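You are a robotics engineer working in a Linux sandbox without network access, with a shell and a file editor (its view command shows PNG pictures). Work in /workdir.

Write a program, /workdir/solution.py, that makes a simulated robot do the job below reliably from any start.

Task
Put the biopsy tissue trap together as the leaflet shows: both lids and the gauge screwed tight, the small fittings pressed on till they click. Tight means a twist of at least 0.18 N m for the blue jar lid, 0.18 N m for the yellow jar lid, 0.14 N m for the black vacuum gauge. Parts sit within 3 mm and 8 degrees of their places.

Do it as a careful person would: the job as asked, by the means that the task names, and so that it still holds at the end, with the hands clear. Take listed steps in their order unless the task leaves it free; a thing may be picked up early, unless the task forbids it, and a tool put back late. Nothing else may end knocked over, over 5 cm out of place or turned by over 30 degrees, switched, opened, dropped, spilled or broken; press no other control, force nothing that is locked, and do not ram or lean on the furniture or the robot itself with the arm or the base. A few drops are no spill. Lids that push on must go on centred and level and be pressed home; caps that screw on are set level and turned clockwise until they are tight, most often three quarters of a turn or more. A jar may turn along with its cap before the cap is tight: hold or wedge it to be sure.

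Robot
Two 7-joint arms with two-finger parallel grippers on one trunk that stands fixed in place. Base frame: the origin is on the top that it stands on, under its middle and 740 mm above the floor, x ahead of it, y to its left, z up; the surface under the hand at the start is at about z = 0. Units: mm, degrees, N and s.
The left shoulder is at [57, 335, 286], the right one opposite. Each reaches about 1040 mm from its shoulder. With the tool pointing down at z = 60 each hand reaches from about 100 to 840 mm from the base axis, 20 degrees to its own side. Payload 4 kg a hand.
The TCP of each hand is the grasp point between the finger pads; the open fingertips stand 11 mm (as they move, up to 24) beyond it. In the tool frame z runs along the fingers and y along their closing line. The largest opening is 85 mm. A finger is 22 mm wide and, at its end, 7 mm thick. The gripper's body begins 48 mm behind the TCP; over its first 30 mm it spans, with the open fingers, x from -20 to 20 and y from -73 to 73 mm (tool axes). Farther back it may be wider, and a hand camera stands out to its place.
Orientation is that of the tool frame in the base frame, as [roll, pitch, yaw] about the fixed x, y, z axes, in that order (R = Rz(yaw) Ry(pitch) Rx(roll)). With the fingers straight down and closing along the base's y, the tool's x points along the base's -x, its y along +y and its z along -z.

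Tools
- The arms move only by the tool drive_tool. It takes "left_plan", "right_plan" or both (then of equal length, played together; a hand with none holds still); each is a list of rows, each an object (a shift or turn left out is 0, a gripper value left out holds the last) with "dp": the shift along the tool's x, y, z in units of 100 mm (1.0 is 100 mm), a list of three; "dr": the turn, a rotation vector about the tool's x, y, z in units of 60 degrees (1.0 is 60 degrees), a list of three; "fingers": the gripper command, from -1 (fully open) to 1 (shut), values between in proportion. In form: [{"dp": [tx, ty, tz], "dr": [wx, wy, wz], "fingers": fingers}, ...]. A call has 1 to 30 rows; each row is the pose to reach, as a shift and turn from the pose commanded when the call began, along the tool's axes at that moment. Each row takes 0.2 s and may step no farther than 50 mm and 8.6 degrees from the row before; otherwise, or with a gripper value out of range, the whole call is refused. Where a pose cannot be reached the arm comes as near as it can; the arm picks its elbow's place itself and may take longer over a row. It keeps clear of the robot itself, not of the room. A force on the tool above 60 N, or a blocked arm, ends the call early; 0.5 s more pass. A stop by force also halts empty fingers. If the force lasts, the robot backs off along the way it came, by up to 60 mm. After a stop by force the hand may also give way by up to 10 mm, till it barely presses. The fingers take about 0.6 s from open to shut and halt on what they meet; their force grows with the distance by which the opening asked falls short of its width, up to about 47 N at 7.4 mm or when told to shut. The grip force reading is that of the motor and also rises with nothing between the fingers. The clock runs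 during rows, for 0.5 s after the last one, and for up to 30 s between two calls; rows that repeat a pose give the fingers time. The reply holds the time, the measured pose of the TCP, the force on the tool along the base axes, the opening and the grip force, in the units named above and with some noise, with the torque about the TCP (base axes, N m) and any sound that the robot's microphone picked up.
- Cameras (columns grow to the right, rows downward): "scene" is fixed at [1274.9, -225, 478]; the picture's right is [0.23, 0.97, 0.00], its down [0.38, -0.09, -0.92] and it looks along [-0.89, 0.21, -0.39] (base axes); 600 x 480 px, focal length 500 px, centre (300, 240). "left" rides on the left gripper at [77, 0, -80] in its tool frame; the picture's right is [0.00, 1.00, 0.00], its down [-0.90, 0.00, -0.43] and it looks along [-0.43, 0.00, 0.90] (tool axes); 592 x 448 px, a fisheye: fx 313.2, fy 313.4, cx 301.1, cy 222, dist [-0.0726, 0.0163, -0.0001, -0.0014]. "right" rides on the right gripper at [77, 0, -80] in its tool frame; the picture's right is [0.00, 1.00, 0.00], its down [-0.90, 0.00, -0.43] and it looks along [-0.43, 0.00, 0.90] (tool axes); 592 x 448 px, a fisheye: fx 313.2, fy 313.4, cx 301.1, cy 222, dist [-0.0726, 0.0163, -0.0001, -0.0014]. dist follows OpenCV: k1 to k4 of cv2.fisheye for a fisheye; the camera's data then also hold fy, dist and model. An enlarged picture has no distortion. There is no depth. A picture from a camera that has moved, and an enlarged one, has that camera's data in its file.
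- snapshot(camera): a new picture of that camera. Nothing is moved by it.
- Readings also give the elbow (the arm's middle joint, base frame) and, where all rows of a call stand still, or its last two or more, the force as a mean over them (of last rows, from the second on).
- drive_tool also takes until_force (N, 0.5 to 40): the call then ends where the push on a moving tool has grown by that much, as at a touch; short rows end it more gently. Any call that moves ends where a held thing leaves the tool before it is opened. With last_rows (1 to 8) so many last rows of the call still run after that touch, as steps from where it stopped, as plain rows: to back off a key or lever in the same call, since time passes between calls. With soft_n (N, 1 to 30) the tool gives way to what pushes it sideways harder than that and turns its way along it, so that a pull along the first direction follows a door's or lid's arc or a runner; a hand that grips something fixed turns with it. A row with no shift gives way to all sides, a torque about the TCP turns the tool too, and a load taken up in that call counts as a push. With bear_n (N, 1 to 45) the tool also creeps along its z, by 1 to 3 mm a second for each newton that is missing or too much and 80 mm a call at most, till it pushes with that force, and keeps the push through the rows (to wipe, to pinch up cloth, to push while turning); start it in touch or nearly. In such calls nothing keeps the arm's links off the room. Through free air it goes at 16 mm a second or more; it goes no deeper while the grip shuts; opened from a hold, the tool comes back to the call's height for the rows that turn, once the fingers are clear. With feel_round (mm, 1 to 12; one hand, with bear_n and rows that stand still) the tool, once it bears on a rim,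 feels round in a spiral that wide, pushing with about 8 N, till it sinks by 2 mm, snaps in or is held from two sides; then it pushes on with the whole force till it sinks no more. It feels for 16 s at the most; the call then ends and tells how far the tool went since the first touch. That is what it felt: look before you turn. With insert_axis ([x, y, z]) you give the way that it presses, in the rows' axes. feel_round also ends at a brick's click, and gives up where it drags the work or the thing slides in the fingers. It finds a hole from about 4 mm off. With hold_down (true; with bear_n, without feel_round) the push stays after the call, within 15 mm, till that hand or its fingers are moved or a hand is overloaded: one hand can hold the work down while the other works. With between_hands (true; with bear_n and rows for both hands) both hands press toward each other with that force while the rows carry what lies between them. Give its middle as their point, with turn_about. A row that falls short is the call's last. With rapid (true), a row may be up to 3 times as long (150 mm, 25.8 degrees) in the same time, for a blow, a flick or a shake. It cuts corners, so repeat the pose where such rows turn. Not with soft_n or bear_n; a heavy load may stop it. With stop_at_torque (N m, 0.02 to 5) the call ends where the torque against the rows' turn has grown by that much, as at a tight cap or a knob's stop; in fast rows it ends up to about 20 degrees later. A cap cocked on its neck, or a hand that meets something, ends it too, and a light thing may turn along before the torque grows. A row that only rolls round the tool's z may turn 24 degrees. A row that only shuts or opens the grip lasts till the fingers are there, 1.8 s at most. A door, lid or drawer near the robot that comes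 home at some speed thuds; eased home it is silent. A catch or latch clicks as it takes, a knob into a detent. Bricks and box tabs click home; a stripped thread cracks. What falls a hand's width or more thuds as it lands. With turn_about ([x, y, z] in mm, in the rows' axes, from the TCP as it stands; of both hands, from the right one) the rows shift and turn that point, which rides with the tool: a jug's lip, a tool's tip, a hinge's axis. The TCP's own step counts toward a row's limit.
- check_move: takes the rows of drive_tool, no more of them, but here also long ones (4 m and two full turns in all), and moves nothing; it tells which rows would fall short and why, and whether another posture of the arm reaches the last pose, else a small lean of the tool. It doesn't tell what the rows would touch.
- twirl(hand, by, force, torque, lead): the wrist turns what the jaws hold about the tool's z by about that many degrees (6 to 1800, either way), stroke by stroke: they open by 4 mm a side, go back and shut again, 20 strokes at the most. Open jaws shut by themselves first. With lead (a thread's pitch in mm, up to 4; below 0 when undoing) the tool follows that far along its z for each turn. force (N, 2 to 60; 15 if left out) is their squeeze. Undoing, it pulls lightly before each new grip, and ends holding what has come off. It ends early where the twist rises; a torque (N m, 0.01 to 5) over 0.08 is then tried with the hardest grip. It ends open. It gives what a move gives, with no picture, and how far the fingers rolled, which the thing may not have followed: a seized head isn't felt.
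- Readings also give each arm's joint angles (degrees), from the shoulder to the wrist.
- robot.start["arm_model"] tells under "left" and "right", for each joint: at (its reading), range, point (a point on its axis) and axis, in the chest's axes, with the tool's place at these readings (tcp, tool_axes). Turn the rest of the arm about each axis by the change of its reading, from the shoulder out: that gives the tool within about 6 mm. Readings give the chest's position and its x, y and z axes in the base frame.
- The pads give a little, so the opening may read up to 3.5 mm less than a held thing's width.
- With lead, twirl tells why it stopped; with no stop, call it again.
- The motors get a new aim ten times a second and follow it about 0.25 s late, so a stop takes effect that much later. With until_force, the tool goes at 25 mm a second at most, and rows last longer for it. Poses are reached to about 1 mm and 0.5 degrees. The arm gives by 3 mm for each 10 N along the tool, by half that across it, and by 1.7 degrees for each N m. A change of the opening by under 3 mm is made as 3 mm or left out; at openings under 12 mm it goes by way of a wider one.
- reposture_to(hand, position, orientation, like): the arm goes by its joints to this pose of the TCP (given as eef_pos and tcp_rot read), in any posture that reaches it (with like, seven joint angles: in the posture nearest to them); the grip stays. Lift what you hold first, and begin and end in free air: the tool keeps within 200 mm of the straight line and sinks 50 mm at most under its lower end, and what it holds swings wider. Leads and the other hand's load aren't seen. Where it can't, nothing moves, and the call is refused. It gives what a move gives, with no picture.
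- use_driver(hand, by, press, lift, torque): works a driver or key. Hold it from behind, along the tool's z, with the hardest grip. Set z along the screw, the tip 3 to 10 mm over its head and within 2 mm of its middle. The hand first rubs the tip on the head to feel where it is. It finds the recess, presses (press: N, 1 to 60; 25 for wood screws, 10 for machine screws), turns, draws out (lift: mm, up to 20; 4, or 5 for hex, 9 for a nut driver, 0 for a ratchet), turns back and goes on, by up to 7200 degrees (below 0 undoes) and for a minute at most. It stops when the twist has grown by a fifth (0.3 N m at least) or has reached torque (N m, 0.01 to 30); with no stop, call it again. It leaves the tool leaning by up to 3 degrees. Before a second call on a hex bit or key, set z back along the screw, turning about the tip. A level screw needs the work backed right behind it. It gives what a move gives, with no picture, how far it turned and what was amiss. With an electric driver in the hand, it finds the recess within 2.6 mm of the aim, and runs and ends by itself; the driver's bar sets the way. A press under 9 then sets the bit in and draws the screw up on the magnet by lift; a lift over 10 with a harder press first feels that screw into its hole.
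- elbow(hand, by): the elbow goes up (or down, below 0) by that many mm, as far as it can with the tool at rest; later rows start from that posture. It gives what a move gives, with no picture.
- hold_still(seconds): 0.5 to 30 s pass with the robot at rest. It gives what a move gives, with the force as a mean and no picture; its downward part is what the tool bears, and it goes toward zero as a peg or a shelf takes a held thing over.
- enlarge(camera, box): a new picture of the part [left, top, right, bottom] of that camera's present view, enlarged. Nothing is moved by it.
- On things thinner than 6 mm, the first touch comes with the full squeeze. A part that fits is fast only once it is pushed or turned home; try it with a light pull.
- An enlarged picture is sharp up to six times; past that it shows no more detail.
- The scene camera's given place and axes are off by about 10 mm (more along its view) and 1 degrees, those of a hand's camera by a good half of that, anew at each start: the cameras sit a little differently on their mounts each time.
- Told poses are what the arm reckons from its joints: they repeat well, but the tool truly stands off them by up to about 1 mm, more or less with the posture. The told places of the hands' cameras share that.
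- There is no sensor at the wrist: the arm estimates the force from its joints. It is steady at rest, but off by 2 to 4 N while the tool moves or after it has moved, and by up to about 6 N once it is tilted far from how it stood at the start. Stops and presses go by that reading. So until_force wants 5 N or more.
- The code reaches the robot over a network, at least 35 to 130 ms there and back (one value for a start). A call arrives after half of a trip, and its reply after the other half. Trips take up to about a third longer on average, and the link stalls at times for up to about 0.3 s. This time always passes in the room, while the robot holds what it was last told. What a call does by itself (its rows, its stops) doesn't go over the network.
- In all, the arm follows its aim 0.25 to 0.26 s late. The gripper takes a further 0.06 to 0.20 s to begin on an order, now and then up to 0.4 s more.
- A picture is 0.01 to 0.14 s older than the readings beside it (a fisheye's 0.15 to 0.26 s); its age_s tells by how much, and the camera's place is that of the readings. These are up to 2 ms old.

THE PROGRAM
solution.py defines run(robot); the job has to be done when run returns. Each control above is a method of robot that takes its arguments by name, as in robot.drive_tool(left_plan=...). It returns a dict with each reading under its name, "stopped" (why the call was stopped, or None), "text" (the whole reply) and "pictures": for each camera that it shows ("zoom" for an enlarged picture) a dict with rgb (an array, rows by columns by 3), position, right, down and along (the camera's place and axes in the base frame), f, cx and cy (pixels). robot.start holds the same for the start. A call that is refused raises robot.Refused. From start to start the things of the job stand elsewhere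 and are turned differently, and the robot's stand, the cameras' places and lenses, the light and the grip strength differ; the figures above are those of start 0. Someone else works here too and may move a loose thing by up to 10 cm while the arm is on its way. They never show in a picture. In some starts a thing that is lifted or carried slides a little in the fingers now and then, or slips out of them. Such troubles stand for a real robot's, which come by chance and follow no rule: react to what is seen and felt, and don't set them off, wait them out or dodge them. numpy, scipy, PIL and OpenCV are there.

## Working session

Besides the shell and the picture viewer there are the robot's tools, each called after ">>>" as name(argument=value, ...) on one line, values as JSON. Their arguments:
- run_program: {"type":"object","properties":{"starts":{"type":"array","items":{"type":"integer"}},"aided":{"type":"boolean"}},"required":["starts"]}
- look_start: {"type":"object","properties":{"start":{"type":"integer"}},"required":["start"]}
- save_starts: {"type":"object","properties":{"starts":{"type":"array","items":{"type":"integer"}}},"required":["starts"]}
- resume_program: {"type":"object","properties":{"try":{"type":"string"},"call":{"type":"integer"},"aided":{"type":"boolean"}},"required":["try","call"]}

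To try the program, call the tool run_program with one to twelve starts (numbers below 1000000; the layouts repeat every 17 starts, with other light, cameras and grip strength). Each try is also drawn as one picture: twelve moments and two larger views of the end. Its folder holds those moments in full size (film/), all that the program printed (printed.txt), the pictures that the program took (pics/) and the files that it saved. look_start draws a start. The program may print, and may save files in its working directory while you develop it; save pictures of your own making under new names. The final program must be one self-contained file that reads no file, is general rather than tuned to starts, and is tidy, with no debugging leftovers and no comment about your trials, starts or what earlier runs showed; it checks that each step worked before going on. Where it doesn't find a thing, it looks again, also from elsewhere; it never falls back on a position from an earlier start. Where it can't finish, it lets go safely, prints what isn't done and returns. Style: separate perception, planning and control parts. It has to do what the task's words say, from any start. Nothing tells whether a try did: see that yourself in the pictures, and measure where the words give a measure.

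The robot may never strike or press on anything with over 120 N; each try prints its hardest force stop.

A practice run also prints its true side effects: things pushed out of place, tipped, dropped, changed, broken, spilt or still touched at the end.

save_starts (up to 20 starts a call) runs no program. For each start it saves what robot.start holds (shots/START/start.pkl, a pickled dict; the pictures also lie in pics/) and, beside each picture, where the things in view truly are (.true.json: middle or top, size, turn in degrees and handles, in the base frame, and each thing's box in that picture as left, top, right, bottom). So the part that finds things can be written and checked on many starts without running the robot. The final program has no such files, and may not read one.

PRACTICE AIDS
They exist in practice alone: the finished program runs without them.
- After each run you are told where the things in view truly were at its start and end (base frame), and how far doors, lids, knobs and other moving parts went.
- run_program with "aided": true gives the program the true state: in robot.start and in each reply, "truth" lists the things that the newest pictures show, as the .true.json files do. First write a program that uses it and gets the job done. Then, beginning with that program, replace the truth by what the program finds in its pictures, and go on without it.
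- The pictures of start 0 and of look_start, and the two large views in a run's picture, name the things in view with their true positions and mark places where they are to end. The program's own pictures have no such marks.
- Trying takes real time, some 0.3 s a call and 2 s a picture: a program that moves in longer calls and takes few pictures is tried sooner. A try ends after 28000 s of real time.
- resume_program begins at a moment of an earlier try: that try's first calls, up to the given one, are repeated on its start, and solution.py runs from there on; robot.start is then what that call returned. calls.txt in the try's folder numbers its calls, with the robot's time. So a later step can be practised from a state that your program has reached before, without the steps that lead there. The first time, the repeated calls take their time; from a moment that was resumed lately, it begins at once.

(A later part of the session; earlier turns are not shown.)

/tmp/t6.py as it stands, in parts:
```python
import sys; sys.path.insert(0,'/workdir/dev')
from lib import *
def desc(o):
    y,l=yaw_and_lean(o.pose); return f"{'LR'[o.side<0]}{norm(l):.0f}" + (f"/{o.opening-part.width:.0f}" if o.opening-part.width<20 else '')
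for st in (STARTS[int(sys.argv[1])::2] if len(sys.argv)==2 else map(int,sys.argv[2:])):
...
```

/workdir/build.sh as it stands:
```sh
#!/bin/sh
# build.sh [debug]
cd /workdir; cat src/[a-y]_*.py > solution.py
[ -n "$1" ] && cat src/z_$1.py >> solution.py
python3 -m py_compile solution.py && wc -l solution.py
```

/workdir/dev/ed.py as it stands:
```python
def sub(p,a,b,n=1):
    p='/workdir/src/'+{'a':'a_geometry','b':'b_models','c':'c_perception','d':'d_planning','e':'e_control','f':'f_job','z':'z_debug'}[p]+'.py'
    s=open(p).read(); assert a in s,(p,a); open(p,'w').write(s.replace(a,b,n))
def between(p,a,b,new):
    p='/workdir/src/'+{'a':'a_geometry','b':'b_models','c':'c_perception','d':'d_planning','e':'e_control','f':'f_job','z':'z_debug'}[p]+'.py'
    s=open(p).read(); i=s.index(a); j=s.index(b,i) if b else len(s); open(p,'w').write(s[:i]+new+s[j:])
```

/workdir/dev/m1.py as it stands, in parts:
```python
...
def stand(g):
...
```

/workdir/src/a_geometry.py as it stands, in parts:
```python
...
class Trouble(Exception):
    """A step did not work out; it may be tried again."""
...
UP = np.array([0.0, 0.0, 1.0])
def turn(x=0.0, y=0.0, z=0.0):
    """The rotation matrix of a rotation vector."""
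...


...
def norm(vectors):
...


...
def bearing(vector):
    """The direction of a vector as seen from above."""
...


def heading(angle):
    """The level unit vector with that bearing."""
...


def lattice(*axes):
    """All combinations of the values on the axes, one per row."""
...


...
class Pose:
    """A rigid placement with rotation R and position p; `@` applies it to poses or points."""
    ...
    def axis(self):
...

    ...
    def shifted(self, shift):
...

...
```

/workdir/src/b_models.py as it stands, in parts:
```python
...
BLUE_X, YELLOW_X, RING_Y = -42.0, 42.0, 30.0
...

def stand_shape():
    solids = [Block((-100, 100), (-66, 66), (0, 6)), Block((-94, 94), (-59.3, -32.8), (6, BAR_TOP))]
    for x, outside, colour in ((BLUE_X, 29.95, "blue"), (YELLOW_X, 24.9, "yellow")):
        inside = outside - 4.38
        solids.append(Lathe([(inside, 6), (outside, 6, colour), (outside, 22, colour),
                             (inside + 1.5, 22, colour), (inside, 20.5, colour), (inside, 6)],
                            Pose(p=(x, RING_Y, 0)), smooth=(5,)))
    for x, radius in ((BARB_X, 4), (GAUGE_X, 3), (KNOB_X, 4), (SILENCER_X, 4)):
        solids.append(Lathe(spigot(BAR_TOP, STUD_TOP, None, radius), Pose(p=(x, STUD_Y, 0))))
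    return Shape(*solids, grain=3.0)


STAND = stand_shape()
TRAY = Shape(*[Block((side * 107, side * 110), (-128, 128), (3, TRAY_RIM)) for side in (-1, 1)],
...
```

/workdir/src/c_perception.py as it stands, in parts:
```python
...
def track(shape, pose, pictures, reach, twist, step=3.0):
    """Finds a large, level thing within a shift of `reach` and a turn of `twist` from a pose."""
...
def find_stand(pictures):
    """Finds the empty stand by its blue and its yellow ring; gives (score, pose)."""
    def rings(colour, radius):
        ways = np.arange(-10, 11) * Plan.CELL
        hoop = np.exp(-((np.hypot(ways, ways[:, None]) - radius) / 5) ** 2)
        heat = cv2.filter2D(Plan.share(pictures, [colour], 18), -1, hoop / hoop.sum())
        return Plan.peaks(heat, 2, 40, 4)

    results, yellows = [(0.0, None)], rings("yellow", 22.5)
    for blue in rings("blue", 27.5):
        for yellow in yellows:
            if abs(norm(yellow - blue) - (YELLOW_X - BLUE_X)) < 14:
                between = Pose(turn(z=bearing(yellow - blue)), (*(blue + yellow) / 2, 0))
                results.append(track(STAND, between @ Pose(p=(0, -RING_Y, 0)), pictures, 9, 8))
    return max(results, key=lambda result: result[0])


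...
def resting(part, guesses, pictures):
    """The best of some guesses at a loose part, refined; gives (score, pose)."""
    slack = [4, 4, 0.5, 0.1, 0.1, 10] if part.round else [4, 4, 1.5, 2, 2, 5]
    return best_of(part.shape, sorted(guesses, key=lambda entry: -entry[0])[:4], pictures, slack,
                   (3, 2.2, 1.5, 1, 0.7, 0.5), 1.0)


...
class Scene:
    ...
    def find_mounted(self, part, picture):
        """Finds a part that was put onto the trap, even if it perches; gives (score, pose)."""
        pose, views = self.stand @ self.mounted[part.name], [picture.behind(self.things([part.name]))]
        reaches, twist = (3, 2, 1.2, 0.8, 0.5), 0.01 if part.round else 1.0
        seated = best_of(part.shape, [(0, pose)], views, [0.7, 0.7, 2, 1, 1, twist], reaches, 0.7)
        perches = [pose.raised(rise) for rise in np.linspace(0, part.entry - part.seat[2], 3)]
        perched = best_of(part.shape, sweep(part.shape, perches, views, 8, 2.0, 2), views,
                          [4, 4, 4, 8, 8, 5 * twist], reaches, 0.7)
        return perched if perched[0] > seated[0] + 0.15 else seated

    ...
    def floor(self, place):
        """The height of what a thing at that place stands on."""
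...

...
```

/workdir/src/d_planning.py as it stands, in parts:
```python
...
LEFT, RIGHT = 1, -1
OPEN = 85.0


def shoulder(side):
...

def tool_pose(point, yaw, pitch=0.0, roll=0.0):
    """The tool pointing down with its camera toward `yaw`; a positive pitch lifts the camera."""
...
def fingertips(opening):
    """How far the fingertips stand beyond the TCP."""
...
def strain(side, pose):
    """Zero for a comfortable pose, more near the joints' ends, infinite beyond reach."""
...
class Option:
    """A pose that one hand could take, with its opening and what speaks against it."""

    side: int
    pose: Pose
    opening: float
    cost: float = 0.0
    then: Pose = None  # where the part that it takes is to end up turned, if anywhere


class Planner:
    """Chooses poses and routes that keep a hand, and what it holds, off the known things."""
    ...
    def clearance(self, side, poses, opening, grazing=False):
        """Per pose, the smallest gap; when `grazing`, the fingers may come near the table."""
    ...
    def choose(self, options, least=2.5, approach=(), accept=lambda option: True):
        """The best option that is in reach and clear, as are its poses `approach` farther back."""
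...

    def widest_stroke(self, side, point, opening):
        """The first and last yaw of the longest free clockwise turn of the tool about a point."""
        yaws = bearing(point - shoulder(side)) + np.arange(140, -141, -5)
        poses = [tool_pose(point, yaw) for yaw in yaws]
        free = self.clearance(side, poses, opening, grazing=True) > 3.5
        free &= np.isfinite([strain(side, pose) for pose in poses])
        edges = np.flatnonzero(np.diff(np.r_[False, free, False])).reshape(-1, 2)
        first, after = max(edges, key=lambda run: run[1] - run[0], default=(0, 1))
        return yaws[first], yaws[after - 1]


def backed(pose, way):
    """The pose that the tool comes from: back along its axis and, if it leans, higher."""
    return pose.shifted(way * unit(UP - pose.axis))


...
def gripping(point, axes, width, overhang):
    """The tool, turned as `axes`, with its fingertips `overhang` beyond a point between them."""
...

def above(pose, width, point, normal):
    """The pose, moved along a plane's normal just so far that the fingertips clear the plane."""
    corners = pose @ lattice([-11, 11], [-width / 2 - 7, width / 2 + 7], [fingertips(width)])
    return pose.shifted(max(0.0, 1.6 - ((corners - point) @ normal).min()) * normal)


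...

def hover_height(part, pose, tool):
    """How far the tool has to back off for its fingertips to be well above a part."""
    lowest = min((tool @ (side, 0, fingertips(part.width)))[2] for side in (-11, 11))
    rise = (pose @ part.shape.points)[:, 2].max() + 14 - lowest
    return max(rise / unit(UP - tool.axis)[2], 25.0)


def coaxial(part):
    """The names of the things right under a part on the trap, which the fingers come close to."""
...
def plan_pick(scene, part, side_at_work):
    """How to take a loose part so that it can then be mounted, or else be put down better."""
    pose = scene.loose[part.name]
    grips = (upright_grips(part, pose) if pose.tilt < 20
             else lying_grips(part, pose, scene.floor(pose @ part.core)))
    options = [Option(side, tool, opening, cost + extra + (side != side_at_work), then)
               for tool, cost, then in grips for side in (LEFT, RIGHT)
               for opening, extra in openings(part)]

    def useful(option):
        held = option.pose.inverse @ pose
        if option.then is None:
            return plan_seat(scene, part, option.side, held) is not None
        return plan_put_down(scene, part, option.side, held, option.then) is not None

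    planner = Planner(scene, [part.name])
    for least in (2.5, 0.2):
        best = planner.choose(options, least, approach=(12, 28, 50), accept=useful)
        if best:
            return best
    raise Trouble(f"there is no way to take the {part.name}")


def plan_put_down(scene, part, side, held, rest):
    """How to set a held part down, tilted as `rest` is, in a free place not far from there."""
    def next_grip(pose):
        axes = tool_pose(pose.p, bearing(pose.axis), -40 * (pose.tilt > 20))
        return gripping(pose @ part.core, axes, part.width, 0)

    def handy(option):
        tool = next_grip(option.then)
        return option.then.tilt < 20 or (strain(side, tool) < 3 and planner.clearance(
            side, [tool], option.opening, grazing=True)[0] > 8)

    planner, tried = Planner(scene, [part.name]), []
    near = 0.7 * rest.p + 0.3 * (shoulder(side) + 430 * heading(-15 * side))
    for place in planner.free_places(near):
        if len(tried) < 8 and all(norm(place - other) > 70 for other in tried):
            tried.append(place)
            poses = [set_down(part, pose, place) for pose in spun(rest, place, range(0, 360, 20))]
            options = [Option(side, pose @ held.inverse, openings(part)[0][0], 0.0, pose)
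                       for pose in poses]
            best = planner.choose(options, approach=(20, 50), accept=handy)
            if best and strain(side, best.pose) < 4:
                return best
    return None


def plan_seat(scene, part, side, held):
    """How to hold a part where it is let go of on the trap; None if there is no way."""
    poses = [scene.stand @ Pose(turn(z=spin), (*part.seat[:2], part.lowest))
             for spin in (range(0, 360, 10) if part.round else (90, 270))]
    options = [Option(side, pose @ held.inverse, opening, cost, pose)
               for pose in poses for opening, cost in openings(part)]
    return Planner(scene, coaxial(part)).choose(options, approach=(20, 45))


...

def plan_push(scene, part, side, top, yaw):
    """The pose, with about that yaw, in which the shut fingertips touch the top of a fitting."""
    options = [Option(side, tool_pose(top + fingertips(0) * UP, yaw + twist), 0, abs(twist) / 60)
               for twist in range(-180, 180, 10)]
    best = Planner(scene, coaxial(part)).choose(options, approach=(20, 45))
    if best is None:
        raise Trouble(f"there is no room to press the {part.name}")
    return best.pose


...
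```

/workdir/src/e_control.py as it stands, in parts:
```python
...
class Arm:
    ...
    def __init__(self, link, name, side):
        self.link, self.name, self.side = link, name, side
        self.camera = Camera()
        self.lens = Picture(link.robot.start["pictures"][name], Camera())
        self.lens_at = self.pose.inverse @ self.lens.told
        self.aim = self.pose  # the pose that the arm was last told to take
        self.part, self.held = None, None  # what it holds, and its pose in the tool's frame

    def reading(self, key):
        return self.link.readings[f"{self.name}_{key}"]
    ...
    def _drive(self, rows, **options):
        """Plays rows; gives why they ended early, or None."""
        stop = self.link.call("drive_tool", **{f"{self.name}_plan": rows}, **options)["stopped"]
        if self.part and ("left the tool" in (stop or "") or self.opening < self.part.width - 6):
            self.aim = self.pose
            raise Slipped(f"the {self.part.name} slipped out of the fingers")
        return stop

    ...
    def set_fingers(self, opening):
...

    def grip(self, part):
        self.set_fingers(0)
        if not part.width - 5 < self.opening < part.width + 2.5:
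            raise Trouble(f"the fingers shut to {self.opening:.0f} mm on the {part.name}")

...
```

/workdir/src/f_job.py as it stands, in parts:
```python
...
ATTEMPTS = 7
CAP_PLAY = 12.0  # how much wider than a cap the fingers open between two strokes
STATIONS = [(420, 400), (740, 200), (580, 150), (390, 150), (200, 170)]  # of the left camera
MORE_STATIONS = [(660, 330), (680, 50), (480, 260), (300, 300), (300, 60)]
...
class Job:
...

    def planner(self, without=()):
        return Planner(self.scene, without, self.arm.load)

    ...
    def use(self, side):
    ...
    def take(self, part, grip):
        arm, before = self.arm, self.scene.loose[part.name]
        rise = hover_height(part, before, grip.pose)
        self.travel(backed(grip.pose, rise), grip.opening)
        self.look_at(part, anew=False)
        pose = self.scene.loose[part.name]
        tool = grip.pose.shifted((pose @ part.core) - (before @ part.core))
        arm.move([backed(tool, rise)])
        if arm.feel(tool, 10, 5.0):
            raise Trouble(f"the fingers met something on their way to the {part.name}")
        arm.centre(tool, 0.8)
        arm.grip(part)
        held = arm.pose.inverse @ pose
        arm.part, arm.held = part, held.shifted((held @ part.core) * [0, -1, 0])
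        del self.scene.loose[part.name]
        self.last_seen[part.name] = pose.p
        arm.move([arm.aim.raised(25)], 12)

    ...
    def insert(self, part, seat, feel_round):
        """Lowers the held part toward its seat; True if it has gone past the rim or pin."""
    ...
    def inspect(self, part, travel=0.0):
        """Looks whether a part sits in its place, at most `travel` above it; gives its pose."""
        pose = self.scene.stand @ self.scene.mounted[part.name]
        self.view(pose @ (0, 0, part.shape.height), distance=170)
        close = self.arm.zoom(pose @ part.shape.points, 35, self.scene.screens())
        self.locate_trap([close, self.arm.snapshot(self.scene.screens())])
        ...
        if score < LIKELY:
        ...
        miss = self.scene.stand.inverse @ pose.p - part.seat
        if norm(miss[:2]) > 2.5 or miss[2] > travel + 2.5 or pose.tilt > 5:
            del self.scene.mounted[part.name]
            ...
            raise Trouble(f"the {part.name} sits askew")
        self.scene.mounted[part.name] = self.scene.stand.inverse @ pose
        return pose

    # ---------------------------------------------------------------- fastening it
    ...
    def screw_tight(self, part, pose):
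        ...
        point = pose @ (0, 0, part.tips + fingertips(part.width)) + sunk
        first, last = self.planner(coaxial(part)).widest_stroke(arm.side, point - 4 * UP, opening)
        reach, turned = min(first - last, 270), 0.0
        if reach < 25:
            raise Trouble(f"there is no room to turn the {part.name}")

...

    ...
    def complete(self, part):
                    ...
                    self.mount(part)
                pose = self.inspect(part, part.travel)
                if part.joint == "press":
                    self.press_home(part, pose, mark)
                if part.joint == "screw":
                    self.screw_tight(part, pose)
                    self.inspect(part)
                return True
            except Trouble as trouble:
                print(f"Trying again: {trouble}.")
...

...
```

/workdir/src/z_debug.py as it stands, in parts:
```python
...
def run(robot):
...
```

View /tmp/m.png

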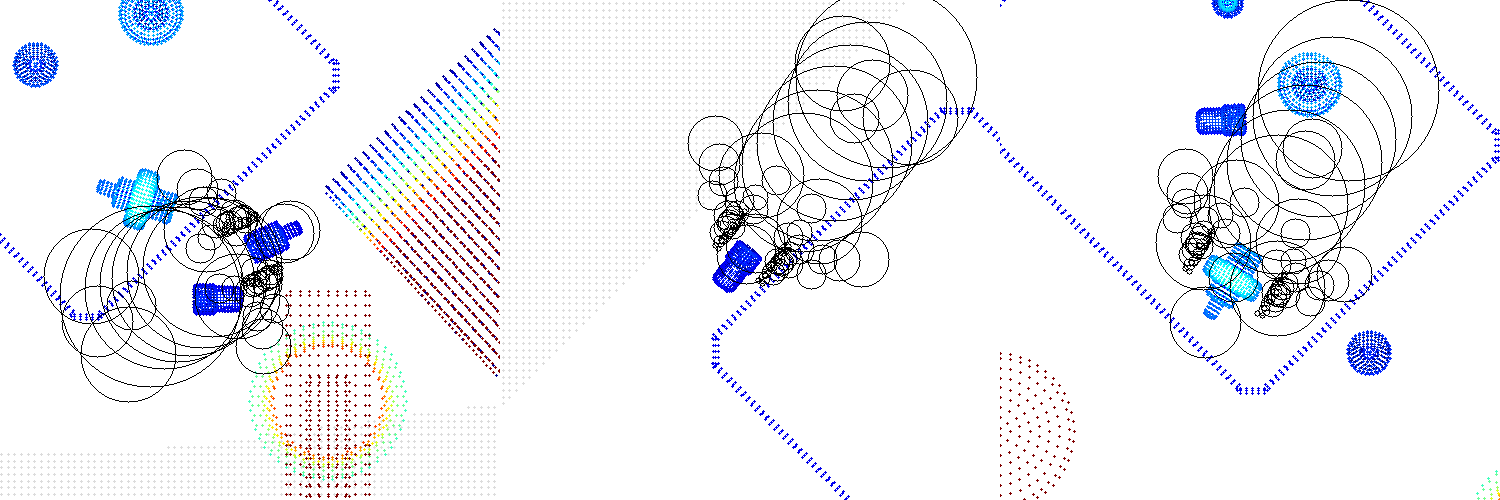

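```bash
cd /workdir; python3 - <<'E'
import sys; sys.path.insert(0,'/workdir/dev')
from ed import *
sub('d','''    then: Pose = None  # where the part that it takes is to end up turned, if anywhere
''','''    then: Pose = None   # the pose that the part in the fingers is to be left in
    width: float = 0.0  # of what the fingers shut on
''')
between('d','def above(','def hover_height','''def above(pose, openings, point, normal):
    """The pose, moved along a plane's normal just so far that the fingertips clear the plane."""
    corners = pose @ np.vstack([lattice([-11, 11], [-half - 7, half + 7], [fingertips(2 * half)])
                                for half in np.divide(openings, 2)])
    return pose.shifted(max(0.0, 1.6 - ((corners - point) @ normal).min()) * normal)


def openings(width):
    """Openings with which to come at something, each with its cost."""
    return [(min(width + 20, OPEN), 0.0), (width + 13, 1.5), (width + 8, 5.0)]


def grips(tool, width, cost, then=None):
    """The options of either hand to take something in that pose."""
    return [Option(side, tool, opening, cost + extra, then, width)
            for side in (LEFT, RIGHT) for opening, extra in openings(width)]


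def upright_grips(part, pose):
    """Ways to take a standing part from above."""
    if part.round:
        for yaw, pitch in lattice(np.arange(0, 360, 10), [0, -10, 10, -20, 20]):
            axes = tool_pose(pose.p, yaw, pitch)
            tool = gripping(pose @ (0, 0, part.tips + 5), axes, part.width, 5)
            yield from grips(above(tool, [part.width], pose.p, UP), part.width, abs(pitch) / 1.5)
        return
    leans = [0, -10, 10, -20, 20, -30, 30]
    for flip, along, pitch, roll in lattice([-90, 90], [0, -14, 14], leans, leans):
        axes = tool_pose(pose.p, flip, pitch, roll)
        tool = gripping(np.array([0, along, part.waist]), axes, part.width, part.waist - part.tips)
        yield from grips(pose @ tool, part.width, abs(along) / 3 + np.hypot(pitch, roll) / 3)


def righting_grips(part, pose, floor):
    """Ways to take a toppled part and turn it as near upright as one move can.

    The hand slants toward the part's top, so that it slants the other way afterwards.
    """
    angle = pose.tilt - min(rest.tilt for rest in part.rests if pose.tilt - rest.tilt < 105)
    for toward in range(0, 360, 20) if abs(pose.axis[2]) > 0.98 else [bearing(pose.axis)]:
        righted = pose.turned(turn(*angle * heading(toward - 90)), pose.p)
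        for slant, flipped, along in lattice(np.arange(max(angle - 58, 0), 59, 3), [0, 1], [0, 4]):
            axes = tool_pose(pose.p, toward + 180 * flipped, slant if flipped else -slant)
            tool = gripping(pose @ (0, 0, part.waist + along), axes, part.width, 7)
            tool = above(tool, [part.width], floor * UP, UP)
            if righted.tilt < 20:
                tool = above(tool, [part.width], pose.p, pose.axis)
            yield from grips(tool, part.width, max(slant, angle - slant) / 8 + along / 2, righted)


def freeing_grips(part, pose, floor):
    """Ways to lift a toppled part out of a tight spot as it lies: across it, or by its ends."""
    toward, length = bearing(pose.axis), part.shape.height
    across = [(flip, pitch, roll, pose @ (0, 0, part.waist + along), part.width, abs(along) / 2)
              for flip, pitch, roll, along in lattice(
                  [0, 180], np.arange(-24, 37, 12), [0, -7, 7, -14, 14], [0, 4, -5, -10])]
    by_ends = [(flip, pitch, 0, pose @ (0, 0, length / 2) + aside * heading(toward + 90), length,
                4 + abs(aside) / 2)
               for flip, pitch, aside in lattice([-90, 90], np.arange(-24, 37, 12), [0, -5, 5])]
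    if length > 50 or abs(pose.axis[2]) > 0.2:
        by_ends = []
    for flip, pitch, roll, point, width, cost in across + by_ends:
        tool = gripping(point, tool_pose(point, toward + flip, pitch, roll), width, 7)
        for option in grips(tool, width, cost + abs(pitch) / 6 + abs(roll) / 2, pose):
            option.pose = above(tool, [width, option.opening], floor * UP, UP)
            if option.pose.p[2] - tool.p[2] < 5:
                yield option


''')
between('d','''    grips = (upright_grips(part, pose) if''','def plan_put_down','''    floor, planner = scene.floor(pose @ part.core), Planner(scene, [part.name])
    if pose.tilt < 20:
        kinds = [list(upright_grips(part, pose))]
    else:
        kinds = [list(righting_grips(part, pose, floor)), list(freeing_grips(part, pose, floor))]

    def useful(option):
        held = option.pose.inverse @ pose
        if option.then is None:
            return plan_seat(scene, part, option.side, held) is not None
        return plan_put_down(scene, part, option.side, held, option.then) is not None

    for options in kinds:
        for option in options:
            option.cost += option.side != side_at_work
    for least in (3.0, 0.2):
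        for options in kinds:
            best = planner.choose(options, least, approach=(12, 28, 50), accept=useful)
            if best:
                return best
    raise Trouble(f"there is no way to take the {part.name}")


''')
sub('d','openings(part)[0][0], 0.0, pose)','opening, 0.0, pose)')
sub('d','''    planner, tried = Planner(scene, [part.name]), []
''','''    planner, tried = Planner(scene, [part.name]), []
    opening = min(np.ptp((held @ part.shape.points)[:, 1]) + 16, OPEN)
''')
sub('d','for opening, cost in openings(part)]','for opening, cost in openings(part.width)]')
sub('d','''def plan_push(''','''def plan_stroke(scene, part, side):
    """The yaw at which a hand best starts to turn a cap, and how far it can turn it at once."""
    point = scene.stand @ part.seat + (part.tips + fingertips(part.width) - 4) * UP
    yaws = bearing(point - shoulder(side)) + np.arange(135, -136, -5)
    poses = [tool_pose(point, yaw) for yaw in yaws]
    gaps = Planner(scene, coaxial(part)).clearance(side, poses, part.width + CAP_PLAY, grazing=True)
    free = (gaps > 3.5) & np.isfinite([strain(side, pose) for pose in poses])
    edges = np.flatnonzero(np.diff(np.r_[False, free, False])).reshape(-1, 2)
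    first, after = max(edges, key=lambda run: run[1] - run[0], default=(0, 1))
    return yaws[first], yaws[first] - yaws[after - 1]


def plan_push(''')
between('d','\n    def widest_stroke(','\n\ndef backed','')
sub('d','OPEN = 85.0\n','OPEN = 85.0\nCAP_PLAY = 12.0  # how much wider than a cap the fingers open between two strokes\n')
sub('f','CAP_PLAY = 12.0  # how much wider than a cap the fingers open between two strokes\n','')
sub('f','''        first, last = self.planner(coaxial(part)).widest_stroke(arm.side, point - 4 * UP, opening)
        reach, turned = min(first - last, 270), 0.0
''','''        (first, reach), turned = plan_stroke(self.scene, part, arm.side), 0.0
''')
sub('f','''                pose = self.inspect(part, part.travel)
''','''                if part.joint == "screw":
                    self.use(max((self.arm.side, -self.arm.side), key=lambda side: min(
                        plan_stroke(self.scene, part, side)[1], 80)))
                pose = self.inspect(part, part.travel)
''')
sub('f','''    def planner(self, without=()):
        return Planner(self.scene, without, self.arm.load)''','''    def planner(self):
        return Planner(self.scene, load=self.arm.load)''')
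sub('f','''        arm.grip(part)
        held =''','''        arm.grip(part, grip.width)
        held =''')
sub('f','''        arm.grip(part)
        arm.bear''','''        arm.grip(part, part.width)
        arm.bear''')
sub('f','held.shifted((held @ part.core) * [0, -1, 0])','held.shifted((held @ part.shape.middle) * [0, -part.round, 0])' if 0 else 'held.shifted((held @ part.core) * [0, -1, 0])')
sub('e','''    def grip(self, part):
        self.set_fingers(0)
        if not part.width - 5 < self.opening < part.width + 2.5:
''','''    def grip(self, part, width):
        self.set_fingers(0)
        self.width = self.opening
        if not width - 5 < self.opening < width + 2.5:
''')
sub('e','self.opening < self.part.width - 6','self.opening < self.width - 6')
sub('e','''  # what it holds, and its pose in the tool's frame
''','''  # what it holds, and its pose in the tool's frame
        self.width = 0.0  # the opening at its last grip
''')
# perception
sub('b','def stand_shape():','def stand_shape(colours):')
sub('b','''    for x, outside, colour in ((BLUE_X, 29.95, "blue"), (YELLOW_X, 24.9, "yellow")):''','''    for x, outside, colour in zip((BLUE_X, YELLOW_X), (29.95, 24.9), colours):''')
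sub('b','STAND = stand_shape()','EMPTY_STAND = stand_shape(("blue", "yellow"))\nSTAND = stand_shape((None, None))  # the jars hide the colours of its rings')
sub('c','results.append(track(STAND, between @ Pose(p=(0, -RING_Y, 0)), pictures, 9, 8))','guess = between @ Pose(p=(0, -RING_Y, 0))\n                results.append(track(EMPTY_STAND, guess, pictures, 9, 8))')
sub('c','[4, 4, 0.5, 0.1, 0.1, 10] if','[4, 4, 0.12, 0.1, 0.1, 10] if')
sub('c','views, [0.7, 0.7, 2, 1, 1, twist], reaches, 0.7)','views, [1.2, 1.2, 1.5, 1, 1, twist], reaches, 0.7)')
sub('f','norm(miss[:2]) > 2.5 or miss[2] > travel + 2.5 or pose.tilt > 5','norm(miss[:2]) > 4.5 or miss[2] > travel + 4.2 or pose.tilt > 8')
sub('f','''        self.scene.mounted[part.name] = self.scene.stand.inverse @ pose
        return pose
''','''        level = self.scene.mounted[part.name]
        self.scene.mounted[part.name] = Pose(level.R, np.r_[np.add(part.seat, miss)[:2], level.p[2]])
        return self.scene.stand @ self.scene.mounted[part.name]
''')
E
sed -i 's/a,b=Planner(sc,coaxial(part)).widest_stroke.*$/s+=f" stroke{plan_stroke(sc,part,side)[1]:.0f}\/{plan_stroke(sc,part,-side)[1]:.0f}"/' /tmp/t6.py
sed -i 's/(f"\/{o.opening-part.width:.0f}" if o.opening-part.width<20 else/("E" if o.width!=part.width else "")+(f"\/{o.opening-o.width:.0f}" if o.opening-o.width<20 else/' /tmp/t6.py
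export OMP_NUM_THREADS=1; (python3 /tmp/t6.py 0 & python3 /tmp/t6.py 1; wait) 2>&1 | sed 's/jar:.0 | jar:.0 | bask:.0 | cage:.0 | floa:.0 |//' | tail -30
```

```text
18  lid:R0 stroke270/270 | lid:R0 stroke270/270 | valv:R0c3>90>R41>0>R0 | filt:R0>90>R32>0>R0 | pipe:R0 | gaug:R0 stroke105/105 | barb:R0 | knob:R0 | sile:R0/13>90>R38>0>R0 11s
0 jar:R0 look28,45 | jar:R0 look42,15 | bask:R0 look28,30 | cage:R0 look28,30 | floa:R0 look28,15 | lid:R0 look28,45 stroke270/270 | lid:R0 look42,30 stroke270/270 | valv:R14c5>90>R35>0>R0 look42,0 | filt:R0E>90>R35>0>R0 look42,0 | pipe:R0 look28,29 | gaug:R0 look42,0 stroke105/105 | barb:R0 look42,0 | knob:R0 look28,15 | sile:R0>96>R38>0>R0 look42,0 17s
2  lid:L0 stroke270/270 | lid:L0 stroke270/270 | valv:L38>0>L0 | filt:L30>0>L0 | pipe:L10 | gaug:L0 stroke95/30 | barb:L0 | knob:L0 | sile:L0>96>L38>0>L0 8s
20  lid:R0 stroke270/270 | lid:R0c4 stroke270/270 | valv:R12>90>R44>0>R0 | filt:R32/8c3>0>R0 | pipe:R1 | gaug:R0 stroke85/30 | barb:R0 | knob:R0c4 | sile:R0>90>R38>0>R0 20s
22  lid:R0 stroke270/270 | lid:R0 stroke270/270 | valv:R0/13>90>R35>0>R0 | filt:R32>0>R0 | pipe:R0 | gaug:R0 stroke105/105 | barb:R0 | knob:R0 | sile:R14c5>96>R38>0>R0 11s
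21  lid:R0 stroke270/270 | lid:R0 stroke270/270 | valv:R0>90>R35>0>R0 | filt:R0E>90>L0>90>L41>0>L0 | pipe:R1 | gaug:R0 stroke80/105 | barb:R0 | knob:R10 | sile:R32/8c3>0>R0 20s
24  lid:R0 stroke270/270 | lid:R0 stroke270/270 | valv:R0E>90>R38>0>R0 | filt:R0>90>R38>0>R0 | pipe:R10 | gaug:R0 stroke25/105 | barb:R0 | knob:R0 | sile:R38>0>R0 10s
26  lid:R0 stroke270/270 | lid:R0c6 stroke270/270 | valv:R41>0>R0 | filt:R38>0>R0 | pipe:R1 | gaug:R0 stroke105/105 | barb:R0 | knob:R0c6 | sile:R0>96>R41>0>R0 9s
28  lid:R0 stroke270/270 | lid:R0 stroke270/270 | valv:R24E/8>90>R41>0>R0 | filt:R44>0>R0 | pipe:R1 | gaug:R0 stroke105/105 | barb:R0 | knob:R0 | sile:R14>96>R41>0>R0 10s
23  lid:R0 stroke270/270 | lid:R0 stroke270/270 | valv:R41>0>R0 | filt:R0>90>R0>90>R38>0>R0[18s] | pipe:R1 | gaug:R0 stroke105/105 | barb:R0 | knob:R0 | sile:R0>96>R0>96>R0>96>R38>0> 34s
30  lid:R0 stroke270/270 | lid:R0 stroke270/270 | valv:L44c3>0>L0 | filt:R0 | pipe:R0 | gaug:R0 stroke105/105 | barb:R0 | knob:R0 | sile:R0>96>R0>96>L0>96>L38>0>[13s] 18s
25  lid:R0 stroke270/270 | lid:R0 stroke270/270 | valv:L12c4>90>L38>0>L0 | filt:R0 | pipe:R2 | gaug:R0 stroke65/40 | barb:R0 | knob:R0 | sile:R0>96>R0>96>L38>0>L0 13s
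27  lid:R0 stroke270/270 | lid:R0 stroke270/270 | valv:R32/8c4>0>R10 | filt:R0>90>R32>0>R0 | pipe:R9 | gaug:R0 stroke105/105 | barb:R0 | knob:R0c5 | sile:R0>96>R41>0>R0 9s
29  lid:R0 stroke270/270 | lid:R0 stroke270/270 | valv:R32c5>0>R0 | filt:R0>90>R41>0>R0 | pipe:R0 | gaug:R0 stroke105/105 | barb:R0 | knob:R0c4 | sile:R12E>96>R41>0>R0 9s
31  lid:R0 stroke270/270 | lid:R0 stroke270/270 | valv:R32>0>R0 | filt:R0>90>R35>0>R0 | pipe:R1 | gaug:R0 stroke105/95 | barb:R0 | knob:R0 | sile:R0>96>R38>0>R0 13s
```

```bash
cd /workdir; python3 - <<'E'
import sys; sys.path.insert(0,'/workdir/dev')
from ed import *
sub('d','if len(tried) < 8 and all','if len(tried) < 30 and all')
sub('d','''            best = planner.choose(options, approach=(20, 50), accept=handy)
            if best and strain(side, best.pose) < 4:
''','''            options = [option for option in options if strain(side, option.pose) < 4]
            best = planner.choose(options, approach=(20, 50), accept=handy)
            if best:
''')
E
export OMP_NUM_THREADS=1; (python3 /tmp/t6.py 0 21 23 & python3 /tmp/t6.py 0 25 30; wait) 2>&1 | sed 's/jar:.0 | jar:.0 | bask:.0 | cage:.0 | floa:.0 |//' | tail -30; ./build.sh debug
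```

```text
25  lid:R0 stroke270/270 | lid:R0 stroke270/270 | valv:L12c4>90>L38>0>L0 | filt:R0 | pipe:R2 | gaug:R0 stroke65/40 | barb:R0 | knob:R0 | sile:R0>96>R38>0>R0 9s
21  lid:R0 stroke270/270 | lid:R0 stroke270/270 | valv:L35/13c5>0>L0 | filt:R0E>90>R41>0>R0 | pipe:R1 | gaug:R0 stroke80/105 | barb:R0 | knob:R10 | sile:R32/8c3>0>R0 9s
30  lid:R0 stroke270/270 | lid:R0 stroke270/270 | valv:L44c3>0>L0 | filt:R0 | pipe:R0 | gaug:R0 stroke105/105 | barb:R0 | knob:R0 | sile:L41>0>L0 7s
23  lid:R0 stroke270/270 | lid:R0 stroke270/270 | valv:R41>0>R0 | filt:R0>90>R38>0>R0 | pipe:R1 | gaug:R0 stroke105/105 | barb:R0 | knob:R0 | sile:R0>96>R38>0>R0 9s
2148 solution.py
```

>>> run_program(starts=[0,28,20,2], aided=true)

```text
start 0: the program ran to its end; ended at 1264 s after 692 calls; force stops 0; side effects: none; picture: runs/029_start0/film.png
truly, at the start (base frame, mm): trap stand middle [411.0, 15.0, 16.0], turned 124.0 degrees; collecting jar middle [578.0, -256.0, 39.0], turned 135.0 degrees; overflow jar middle [508.0, -185.0, 32.0], turned 135.0 degrees; green tissue basket middle [641.0, -194.0, 42.0], turned 135.0 degrees; white float cage middle [610.0, -71.0, 35.0], turned 42.0 degrees; orange float middle [231.0, 81.0, 18.0], turned 135.0 degrees; grey link pipe middle [275.0, 244.0, 24.0], turned -164.0 degrees; blue jar lid middle [706.0, -129.0, 20.0], turned 135.0 degrees; yellow jar lid middle [540.0, 121.0, 16.0], turned -150.0 degrees; purple check valve middle [220.0, 293.0, 13.0], turned -176.0 degrees; white air filter middle [171.0, 131.0, 22.0], turned 45.0 degrees; silver hose barb middle [318.0, 191.0, 20.0], turned 135.0 degrees; black vacuum gauge middle [269.0, 141.0, 17.0], turned 135.0 degrees; red regulator knob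 middle [221.0, 170.0, 13.0], turned 42.0 degrees; brass silencer middle [135.0, 78.0, 9.0], turned 25.0 degrees; trap leaflet middle [257.0, -212.0, 133.0], turned 139.0 degrees
truly, at the end (base frame, mm): trap stand middle [411.0, 16.0, 16.0], turned 124.0 degrees; collecting jar middle [410.0, -36.0, 41.0], turned 134.0 degrees; overflow jar middle [363.0, 35.0, 34.0], turned 174.0 degrees; green tissue basket middle [410.0, -35.0, 48.0], turned 135.0 degrees; white float cage middle [363.0, 35.0, 41.0], turned 83.0 degrees; grey link pipe middle [387.0, -1.0, 133.0], turned -56.0 degrees; blue jar lid middle [410.0, -36.0, 84.0], turned 55.0 degrees; yellow jar lid middle [363.0, 35.0, 70.0], turned 66.0 degrees; purple check valve middle [410.0, -36.0, 107.0], turned -153.0 degrees; white air filter middle [363.0, 35.0, 100.0], turned -133.0 degrees; silver hose barb middle [367.0, -124.0, 16.0], turned 146.0 degrees; black vacuum gauge middle [466.0, 16.0, 35.0], turned -149.0 degrees; red regulator knob middle [221.0, 170.0, 13.0], turned 42.0 degrees; brass silencer middle [135.0, 78.0, 9.0], turned 25.0 degrees; trap leaflet middle [258.0, -211.0, 133.0], turned 139.0 degrees; trap fittings tray middle [255.0, 198.0, 6.0], turned 135.0 degrees
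[278 514] insert yellow lid False foot-seat [ 0.2  0.2 16. ] F [ 0.   0.3 -0.1]
Trying again: the check valve slipped out of the fingers.
   at call 364
[374 705] read_part check valve [511.6  71.1  33.1] [521.6 143.6   8.9] err [ 1.  -0.6 -0.1] tilt 90.0/90
Trying again: the stand is not in its place.
   at call 655
Trying again: the stand is not in its place.
   at call 660
Trying again: the stand is not in its place.
   at call 665
Trying again: the stand is not in its place.
   at call 670
Trying again: the stand is not in its place.
   at call 675
Trying again: the stand is not in its place.
   at call 680
Trying again: the stand is not in its place.
   at call 685
[692 1264] END undone ['hose barb', 'regulator knob', 'silencer'] real 1644

start 28: the program ran to its end; ended at 1336 s after 804 calls; force stops 0; side effects: none; picture: runs/029_start28/film.png
truly, at the start (base frame, mm): trap stand middle [355.0, -42.0, 16.0], turned 63.0 degrees; collecting jar middle [543.0, -291.0, 39.0], turned 135.0 degrees; overflow jar middle [472.0, -221.0, 32.0], turned 135.0 degrees; green tissue basket middle [605.0, -229.0, 42.0], turned 135.0 degrees; white float cage middle [573.0, -88.0, 35.0], turned -163.0 degrees; orange float middle [195.0, 45.0, 18.0], turned 135.0 degrees; grey link pipe middle [248.0, 314.0, 23.0], turned 71.0 degrees; blue jar lid middle [670.0, -164.0, 20.0], turned 135.0 degrees; yellow jar lid middle [506.0, 32.0, 16.0], turned 38.0 degrees; purple check valve middle [99.0, 32.0, 9.0], turned -65.0 degrees; white air filter middle [123.0, 115.0, 22.0], turned 55.0 degrees; silver hose barb middle [283.0, 156.0, 20.0], turned 135.0 degrees; black vacuum gauge middle [233.0, 106.0, 17.0], turned 135.0 degrees; red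 regulator knob middle [203.0, 175.0, 13.0], turned 64.0 degrees; brass silencer middle [62.0, 66.0, 9.0], turned -87.0 degrees; trap leaflet middle [200.0, -216.0, 133.0], turned 133.0 degrees
truly, at the end (base frame, mm): trap stand middle [357.0, -43.0, 16.0], turned 63.0 degrees; collecting jar middle [311.0, -67.0, 41.0], turned 82.0 degrees; overflow jar middle [349.0, 8.0, 34.0], turned 103.0 degrees; green tissue basket middle [312.0, -66.0, 48.0], turned 50.0 degrees; white float cage middle [349.0, 8.0, 41.0], turned 164.0 degrees; orange float middle [350.0, 8.0, 28.0], turned 103.0 degrees; grey link pipe middle [330.0, -29.0, 133.0], turned 63.0 degrees; blue jar lid middle [311.0, -67.0, 84.0], turned -126.0 degrees; yellow jar lid middle [349.0, 8.0, 70.0], turned -175.0 degrees; purple check valve middle [311.0, -67.0, 107.0], turned -107.0 degrees; white air filter middle [349.0, 8.0, 100.0], turned -47.0 degrees; silver hose barb middle [363.0, -134.0, 38.0], turned -142.0 degrees; black vacuum gauge middle [385.0, -91.0, 35.0], turned 150.0 degrees; red regulator knob middle [412.0, -37.0, 31.0], turned 177.0 degrees; brass silencer middle [62.0, 66.0, 9.0], turned -87.0 degrees; trap leaflet middle [202.0, -214.0, 133.0], turned 133.0 degrees
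Trying again: the collecting jar is not in its place.
   at call 74
[83 174] read_part collecting jar [ 543.7 -290.3    4. ] [ 523.  -267.9    4. ] err [0.  0.1 0. ] tilt 0.0/0
[287 487] insert yellow lid False foot-seat [ 0.1  0.3 16.3] F [ 2.  -1.6 -1.9]
[687 1127] insert regulator knob False foot-seat [ 0.3  0.1 16.5] F [ 2.3 -0.6 -2.6]
Trying again: the silencer is not in its place.
   at call 712
[721 1172] read_part silencer [61.  80.7 10.1] [61.1 80.5 10.1] err [-0.   0.7 -0.4] tilt 96.1/96
Trying again: the silencer is not in its place.
   at call 727
[736 1200] read_part silencer [61.  80.4 10.1] [61.2 80.2 10.1] err [-0.1  0.3 -0.4] tilt 96.1/96
Trying again: the silencer is not in its place.
   at call 742
[751 1228] read_part silencer [61.2 80.3 10.1] [61.2 80.3 10.1] err [ 0.   0.4 -0.4] tilt 96.1/96
Trying again: the silencer is not in its place.
   at call 757
[766 1255] read_part silencer [61.2 80.3 10.1] [61.2 80.6 10.1] err [-0.1  0.7 -0.4] tilt 96.1/96
Trying again: the silencer is not in its place.
   at call 772
[781 1283] read_part silencer [60.9 80.5 10.1] [61.4 80.4 10.1] err [ 0.1  0.5 -0.4] tilt 96.1/96
Trying again: the silencer is not in its place.
   at call 787
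[796 1310] read_part silencer [61.  80.6 10.1] [61.4 80.3 10.1] err [ 0.1  0.4 -0.4] tilt 96.1/96
Trying again: the silencer is not in its place.
   at call 802
[804 1336] END undone ['silencer'] real 1634

start 20: the program ran to its end; ended at 1102 s after 634 calls; force stops 0; side effects: none; picture: runs/029_start20/film.png
truly, at the start (base frame, mm): trap stand middle [488.0, 53.0, 16.0], turned -131.0 degrees; collecting jar middle [578.0, -256.0, 39.0], turned 135.0 degrees; overflow jar middle [508.0, -185.0, 32.0], turned 135.0 degrees; green tissue basket middle [641.0, -194.0, 42.0], turned 135.0 degrees; white float cage middle [571.0, -95.0, 35.0], turned 9.0 degrees; orange float middle [231.0, 81.0, 18.0], turned 135.0 degrees; grey link pipe middle [338.0, 292.0, 23.0], turned 30.0 degrees; blue jar lid middle [706.0, -129.0, 20.0], turned 135.0 degrees; yellow jar lid middle [629.0, -25.0, 20.0], turned -19.0 degrees; purple check valve middle [315.0, 364.0, 9.0], turned 41.0 degrees; white air filter middle [268.0, 303.0, 22.0], turned -83.0 degrees; silver hose barb middle [318.0, 191.0, 20.0], turned 135.0 degrees; black vacuum gauge middle [269.0, 141.0, 17.0], turned 135.0 degrees; red regulator knob middle [160.0, 73.0, 9.0], turned -20.0 degrees; brass silencer middle [225.0, 187.0, 13.0], turned 57.0 degrees; trap leaflet middle [250.0, -187.0, 133.0], turned 134.0 degrees
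truly, at the end (base frame, mm): trap stand middle [489.0, 53.0, 16.0], turned -131.0 degrees; collecting jar middle [540.0, 66.0, 41.0], turned -52.0 degrees; overflow jar middle [484.0, 2.0, 34.0], turned 16.0 degrees; green tissue basket middle [539.0, 65.0, 48.0], turned -59.0 degrees; white float cage middle [484.0, 3.0, 41.0], turned -132.0 degrees; grey link pipe middle [512.0, 34.0, 133.0], turned 49.0 degrees; blue jar lid middle [540.0, 66.0, 84.0], turned 51.0 degrees; yellow jar lid middle [484.0, 2.0, 70.0], turned 3.0 degrees; purple check valve middle [540.0, 66.0, 107.0], turned 89.0 degrees; white air filter middle [484.0, 2.0, 100.0], turned -41.0 degrees; silver hose barb middle [416.0, -77.0, 16.0], turned 135.0 degrees; black vacuum gauge middle [474.0, 106.0, 35.0], turned 136.0 degrees; red regulator knob middle [160.0, 73.0, 9.0], turned -20.0 degrees; brass silencer middle [227.0, 186.0, 13.0], turned -8.0 degrees; trap leaflet middle [252.0, -184.0, 133.0], turned 134.0 degrees; trap fittings tray middle [255.0, 198.0, 6.0], turned 135.0 degrees
Trying again: the right hand fell short of its goal.
   at call 192
Trying again: the blue lid is not in its place.
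   at call 195
[204 354] read_part blue lid [ 705.8 -128.     4. ] [666.2 -83.6   4. ] err [ 0.2  0.4 -0.5] tilt 0.0/0
Trying again: the right hand was stopped on its way: stopped in row 18 (right hand): the arm was blocked (upper arm on something outside); the commanded pose is now the measured one.
   at call 403
Trying again: the stand is not in its place.
   at call 597
Trying again: the stand is not in its place.
   at call 602
Trying again: the stand is not in its place.
   at call 607
Trying again: the stand is not in its place.
   at call 612
Trying again: the stand is not in its place.
   at call 617
Trying again: the stand is not in its place.
   at call 622
Trying again: the stand is not in its place.
   at call 627
[634 1102] END undone ['hose barb', 'regulator knob', 'silencer'] real 1432

start 2: the program ran to its end; ended at 1229 s after 717 calls; force stops 0; side effects: none; picture: runs/029_start2/film.png
truly, at the start (base frame, mm): trap stand middle [436.0, 35.0, 16.0], turned -55.0 degrees; collecting jar middle [168.0, -154.0, 39.0], turned 45.0 degrees; overflow jar middle [239.0, -83.0, 32.0], turned 45.0 degrees; green tissue basket middle [231.0, -216.0, 42.0], turned 45.0 degrees; white float cage middle [341.0, -53.0, 31.0], turned 147.0 degrees; orange float middle [505.0, 194.0, 18.0], turned 45.0 degrees; grey link pipe middle [793.0, 120.0, 20.0], turned -113.0 degrees; blue jar lid middle [296.0, -281.0, 20.0], turned 45.0 degrees; yellow jar lid middle [575.0, -73.0, 16.0], turned 123.0 degrees; purple check valve middle [617.0, 266.0, 13.0], turned -93.0 degrees; white air filter middle [560.0, 340.0, 19.0], turned 168.0 degrees; silver hose barb middle [615.0, 106.0, 20.0], turned 45.0 degrees; black vacuum gauge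 middle [566.0, 156.0, 17.0], turned 45.0 degrees; red regulator knob middle [519.0, 291.0, 9.0], turned -138.0 degrees; brass silencer middle [589.0, 235.0, 13.0], turned 136.0 degrees; trap leaflet middle [287.0, 241.0, 133.0], turned 45.0 degrees
truly, at the end (base frame, mm): trap stand middle [436.0, 34.0, 16.0], turned -56.0 degrees; collecting jar middle [437.0, 86.0, 41.0], turned -123.0 degrees; overflow jar middle [485.0, 16.0, 34.0], turned -102.0 degrees; green tissue basket middle [437.0, 85.0, 48.0], turned -123.0 degrees; white float cage middle [485.0, 17.0, 41.0], turned -2.0 degrees; grey link pipe middle [461.0, 51.0, 133.0], turned 124.0 degrees; blue jar lid middle [437.0, 86.0, 84.0], turned 68.0 degrees; yellow jar lid middle [485.0, 16.0, 70.0], turned 158.0 degrees; purple check valve middle [437.0, 86.0, 107.0], turned 135.0 degrees; white air filter middle [485.0, 16.0, 100.0], turned 158.0 degrees; silver hose barb middle [354.0, 73.0, 38.0], turned -7.0 degrees; black vacuum gauge middle [381.0, 33.0, 35.0], turned -61.0 degrees; red regulator knob middle [415.0, -17.0, 31.0], turned 175.0 degrees; brass silencer middle [440.0, -55.0, 36.0], turned -8.0 degrees; trap leaflet middle [282.0, 243.0, 133.0], turned 46.0 degrees; trap jar tray middle [269.0, -184.0, 6.0], turned 45.0 degrees
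Trying again: the hose barb slipped out of the fingers.
   at call 580
[589 1010] read_part hose barb [517.5  75.5 168. ] [518.6  78.5  -0. ] err [-1.4 -0.5 -0. ] tilt 0.0/0
[635 1082] insert regulator knob False foot-seat [ 0.2 -0.2 16.6] F [0.2 1.7 1.1]
[717 1228] END undone [] real 1529
```

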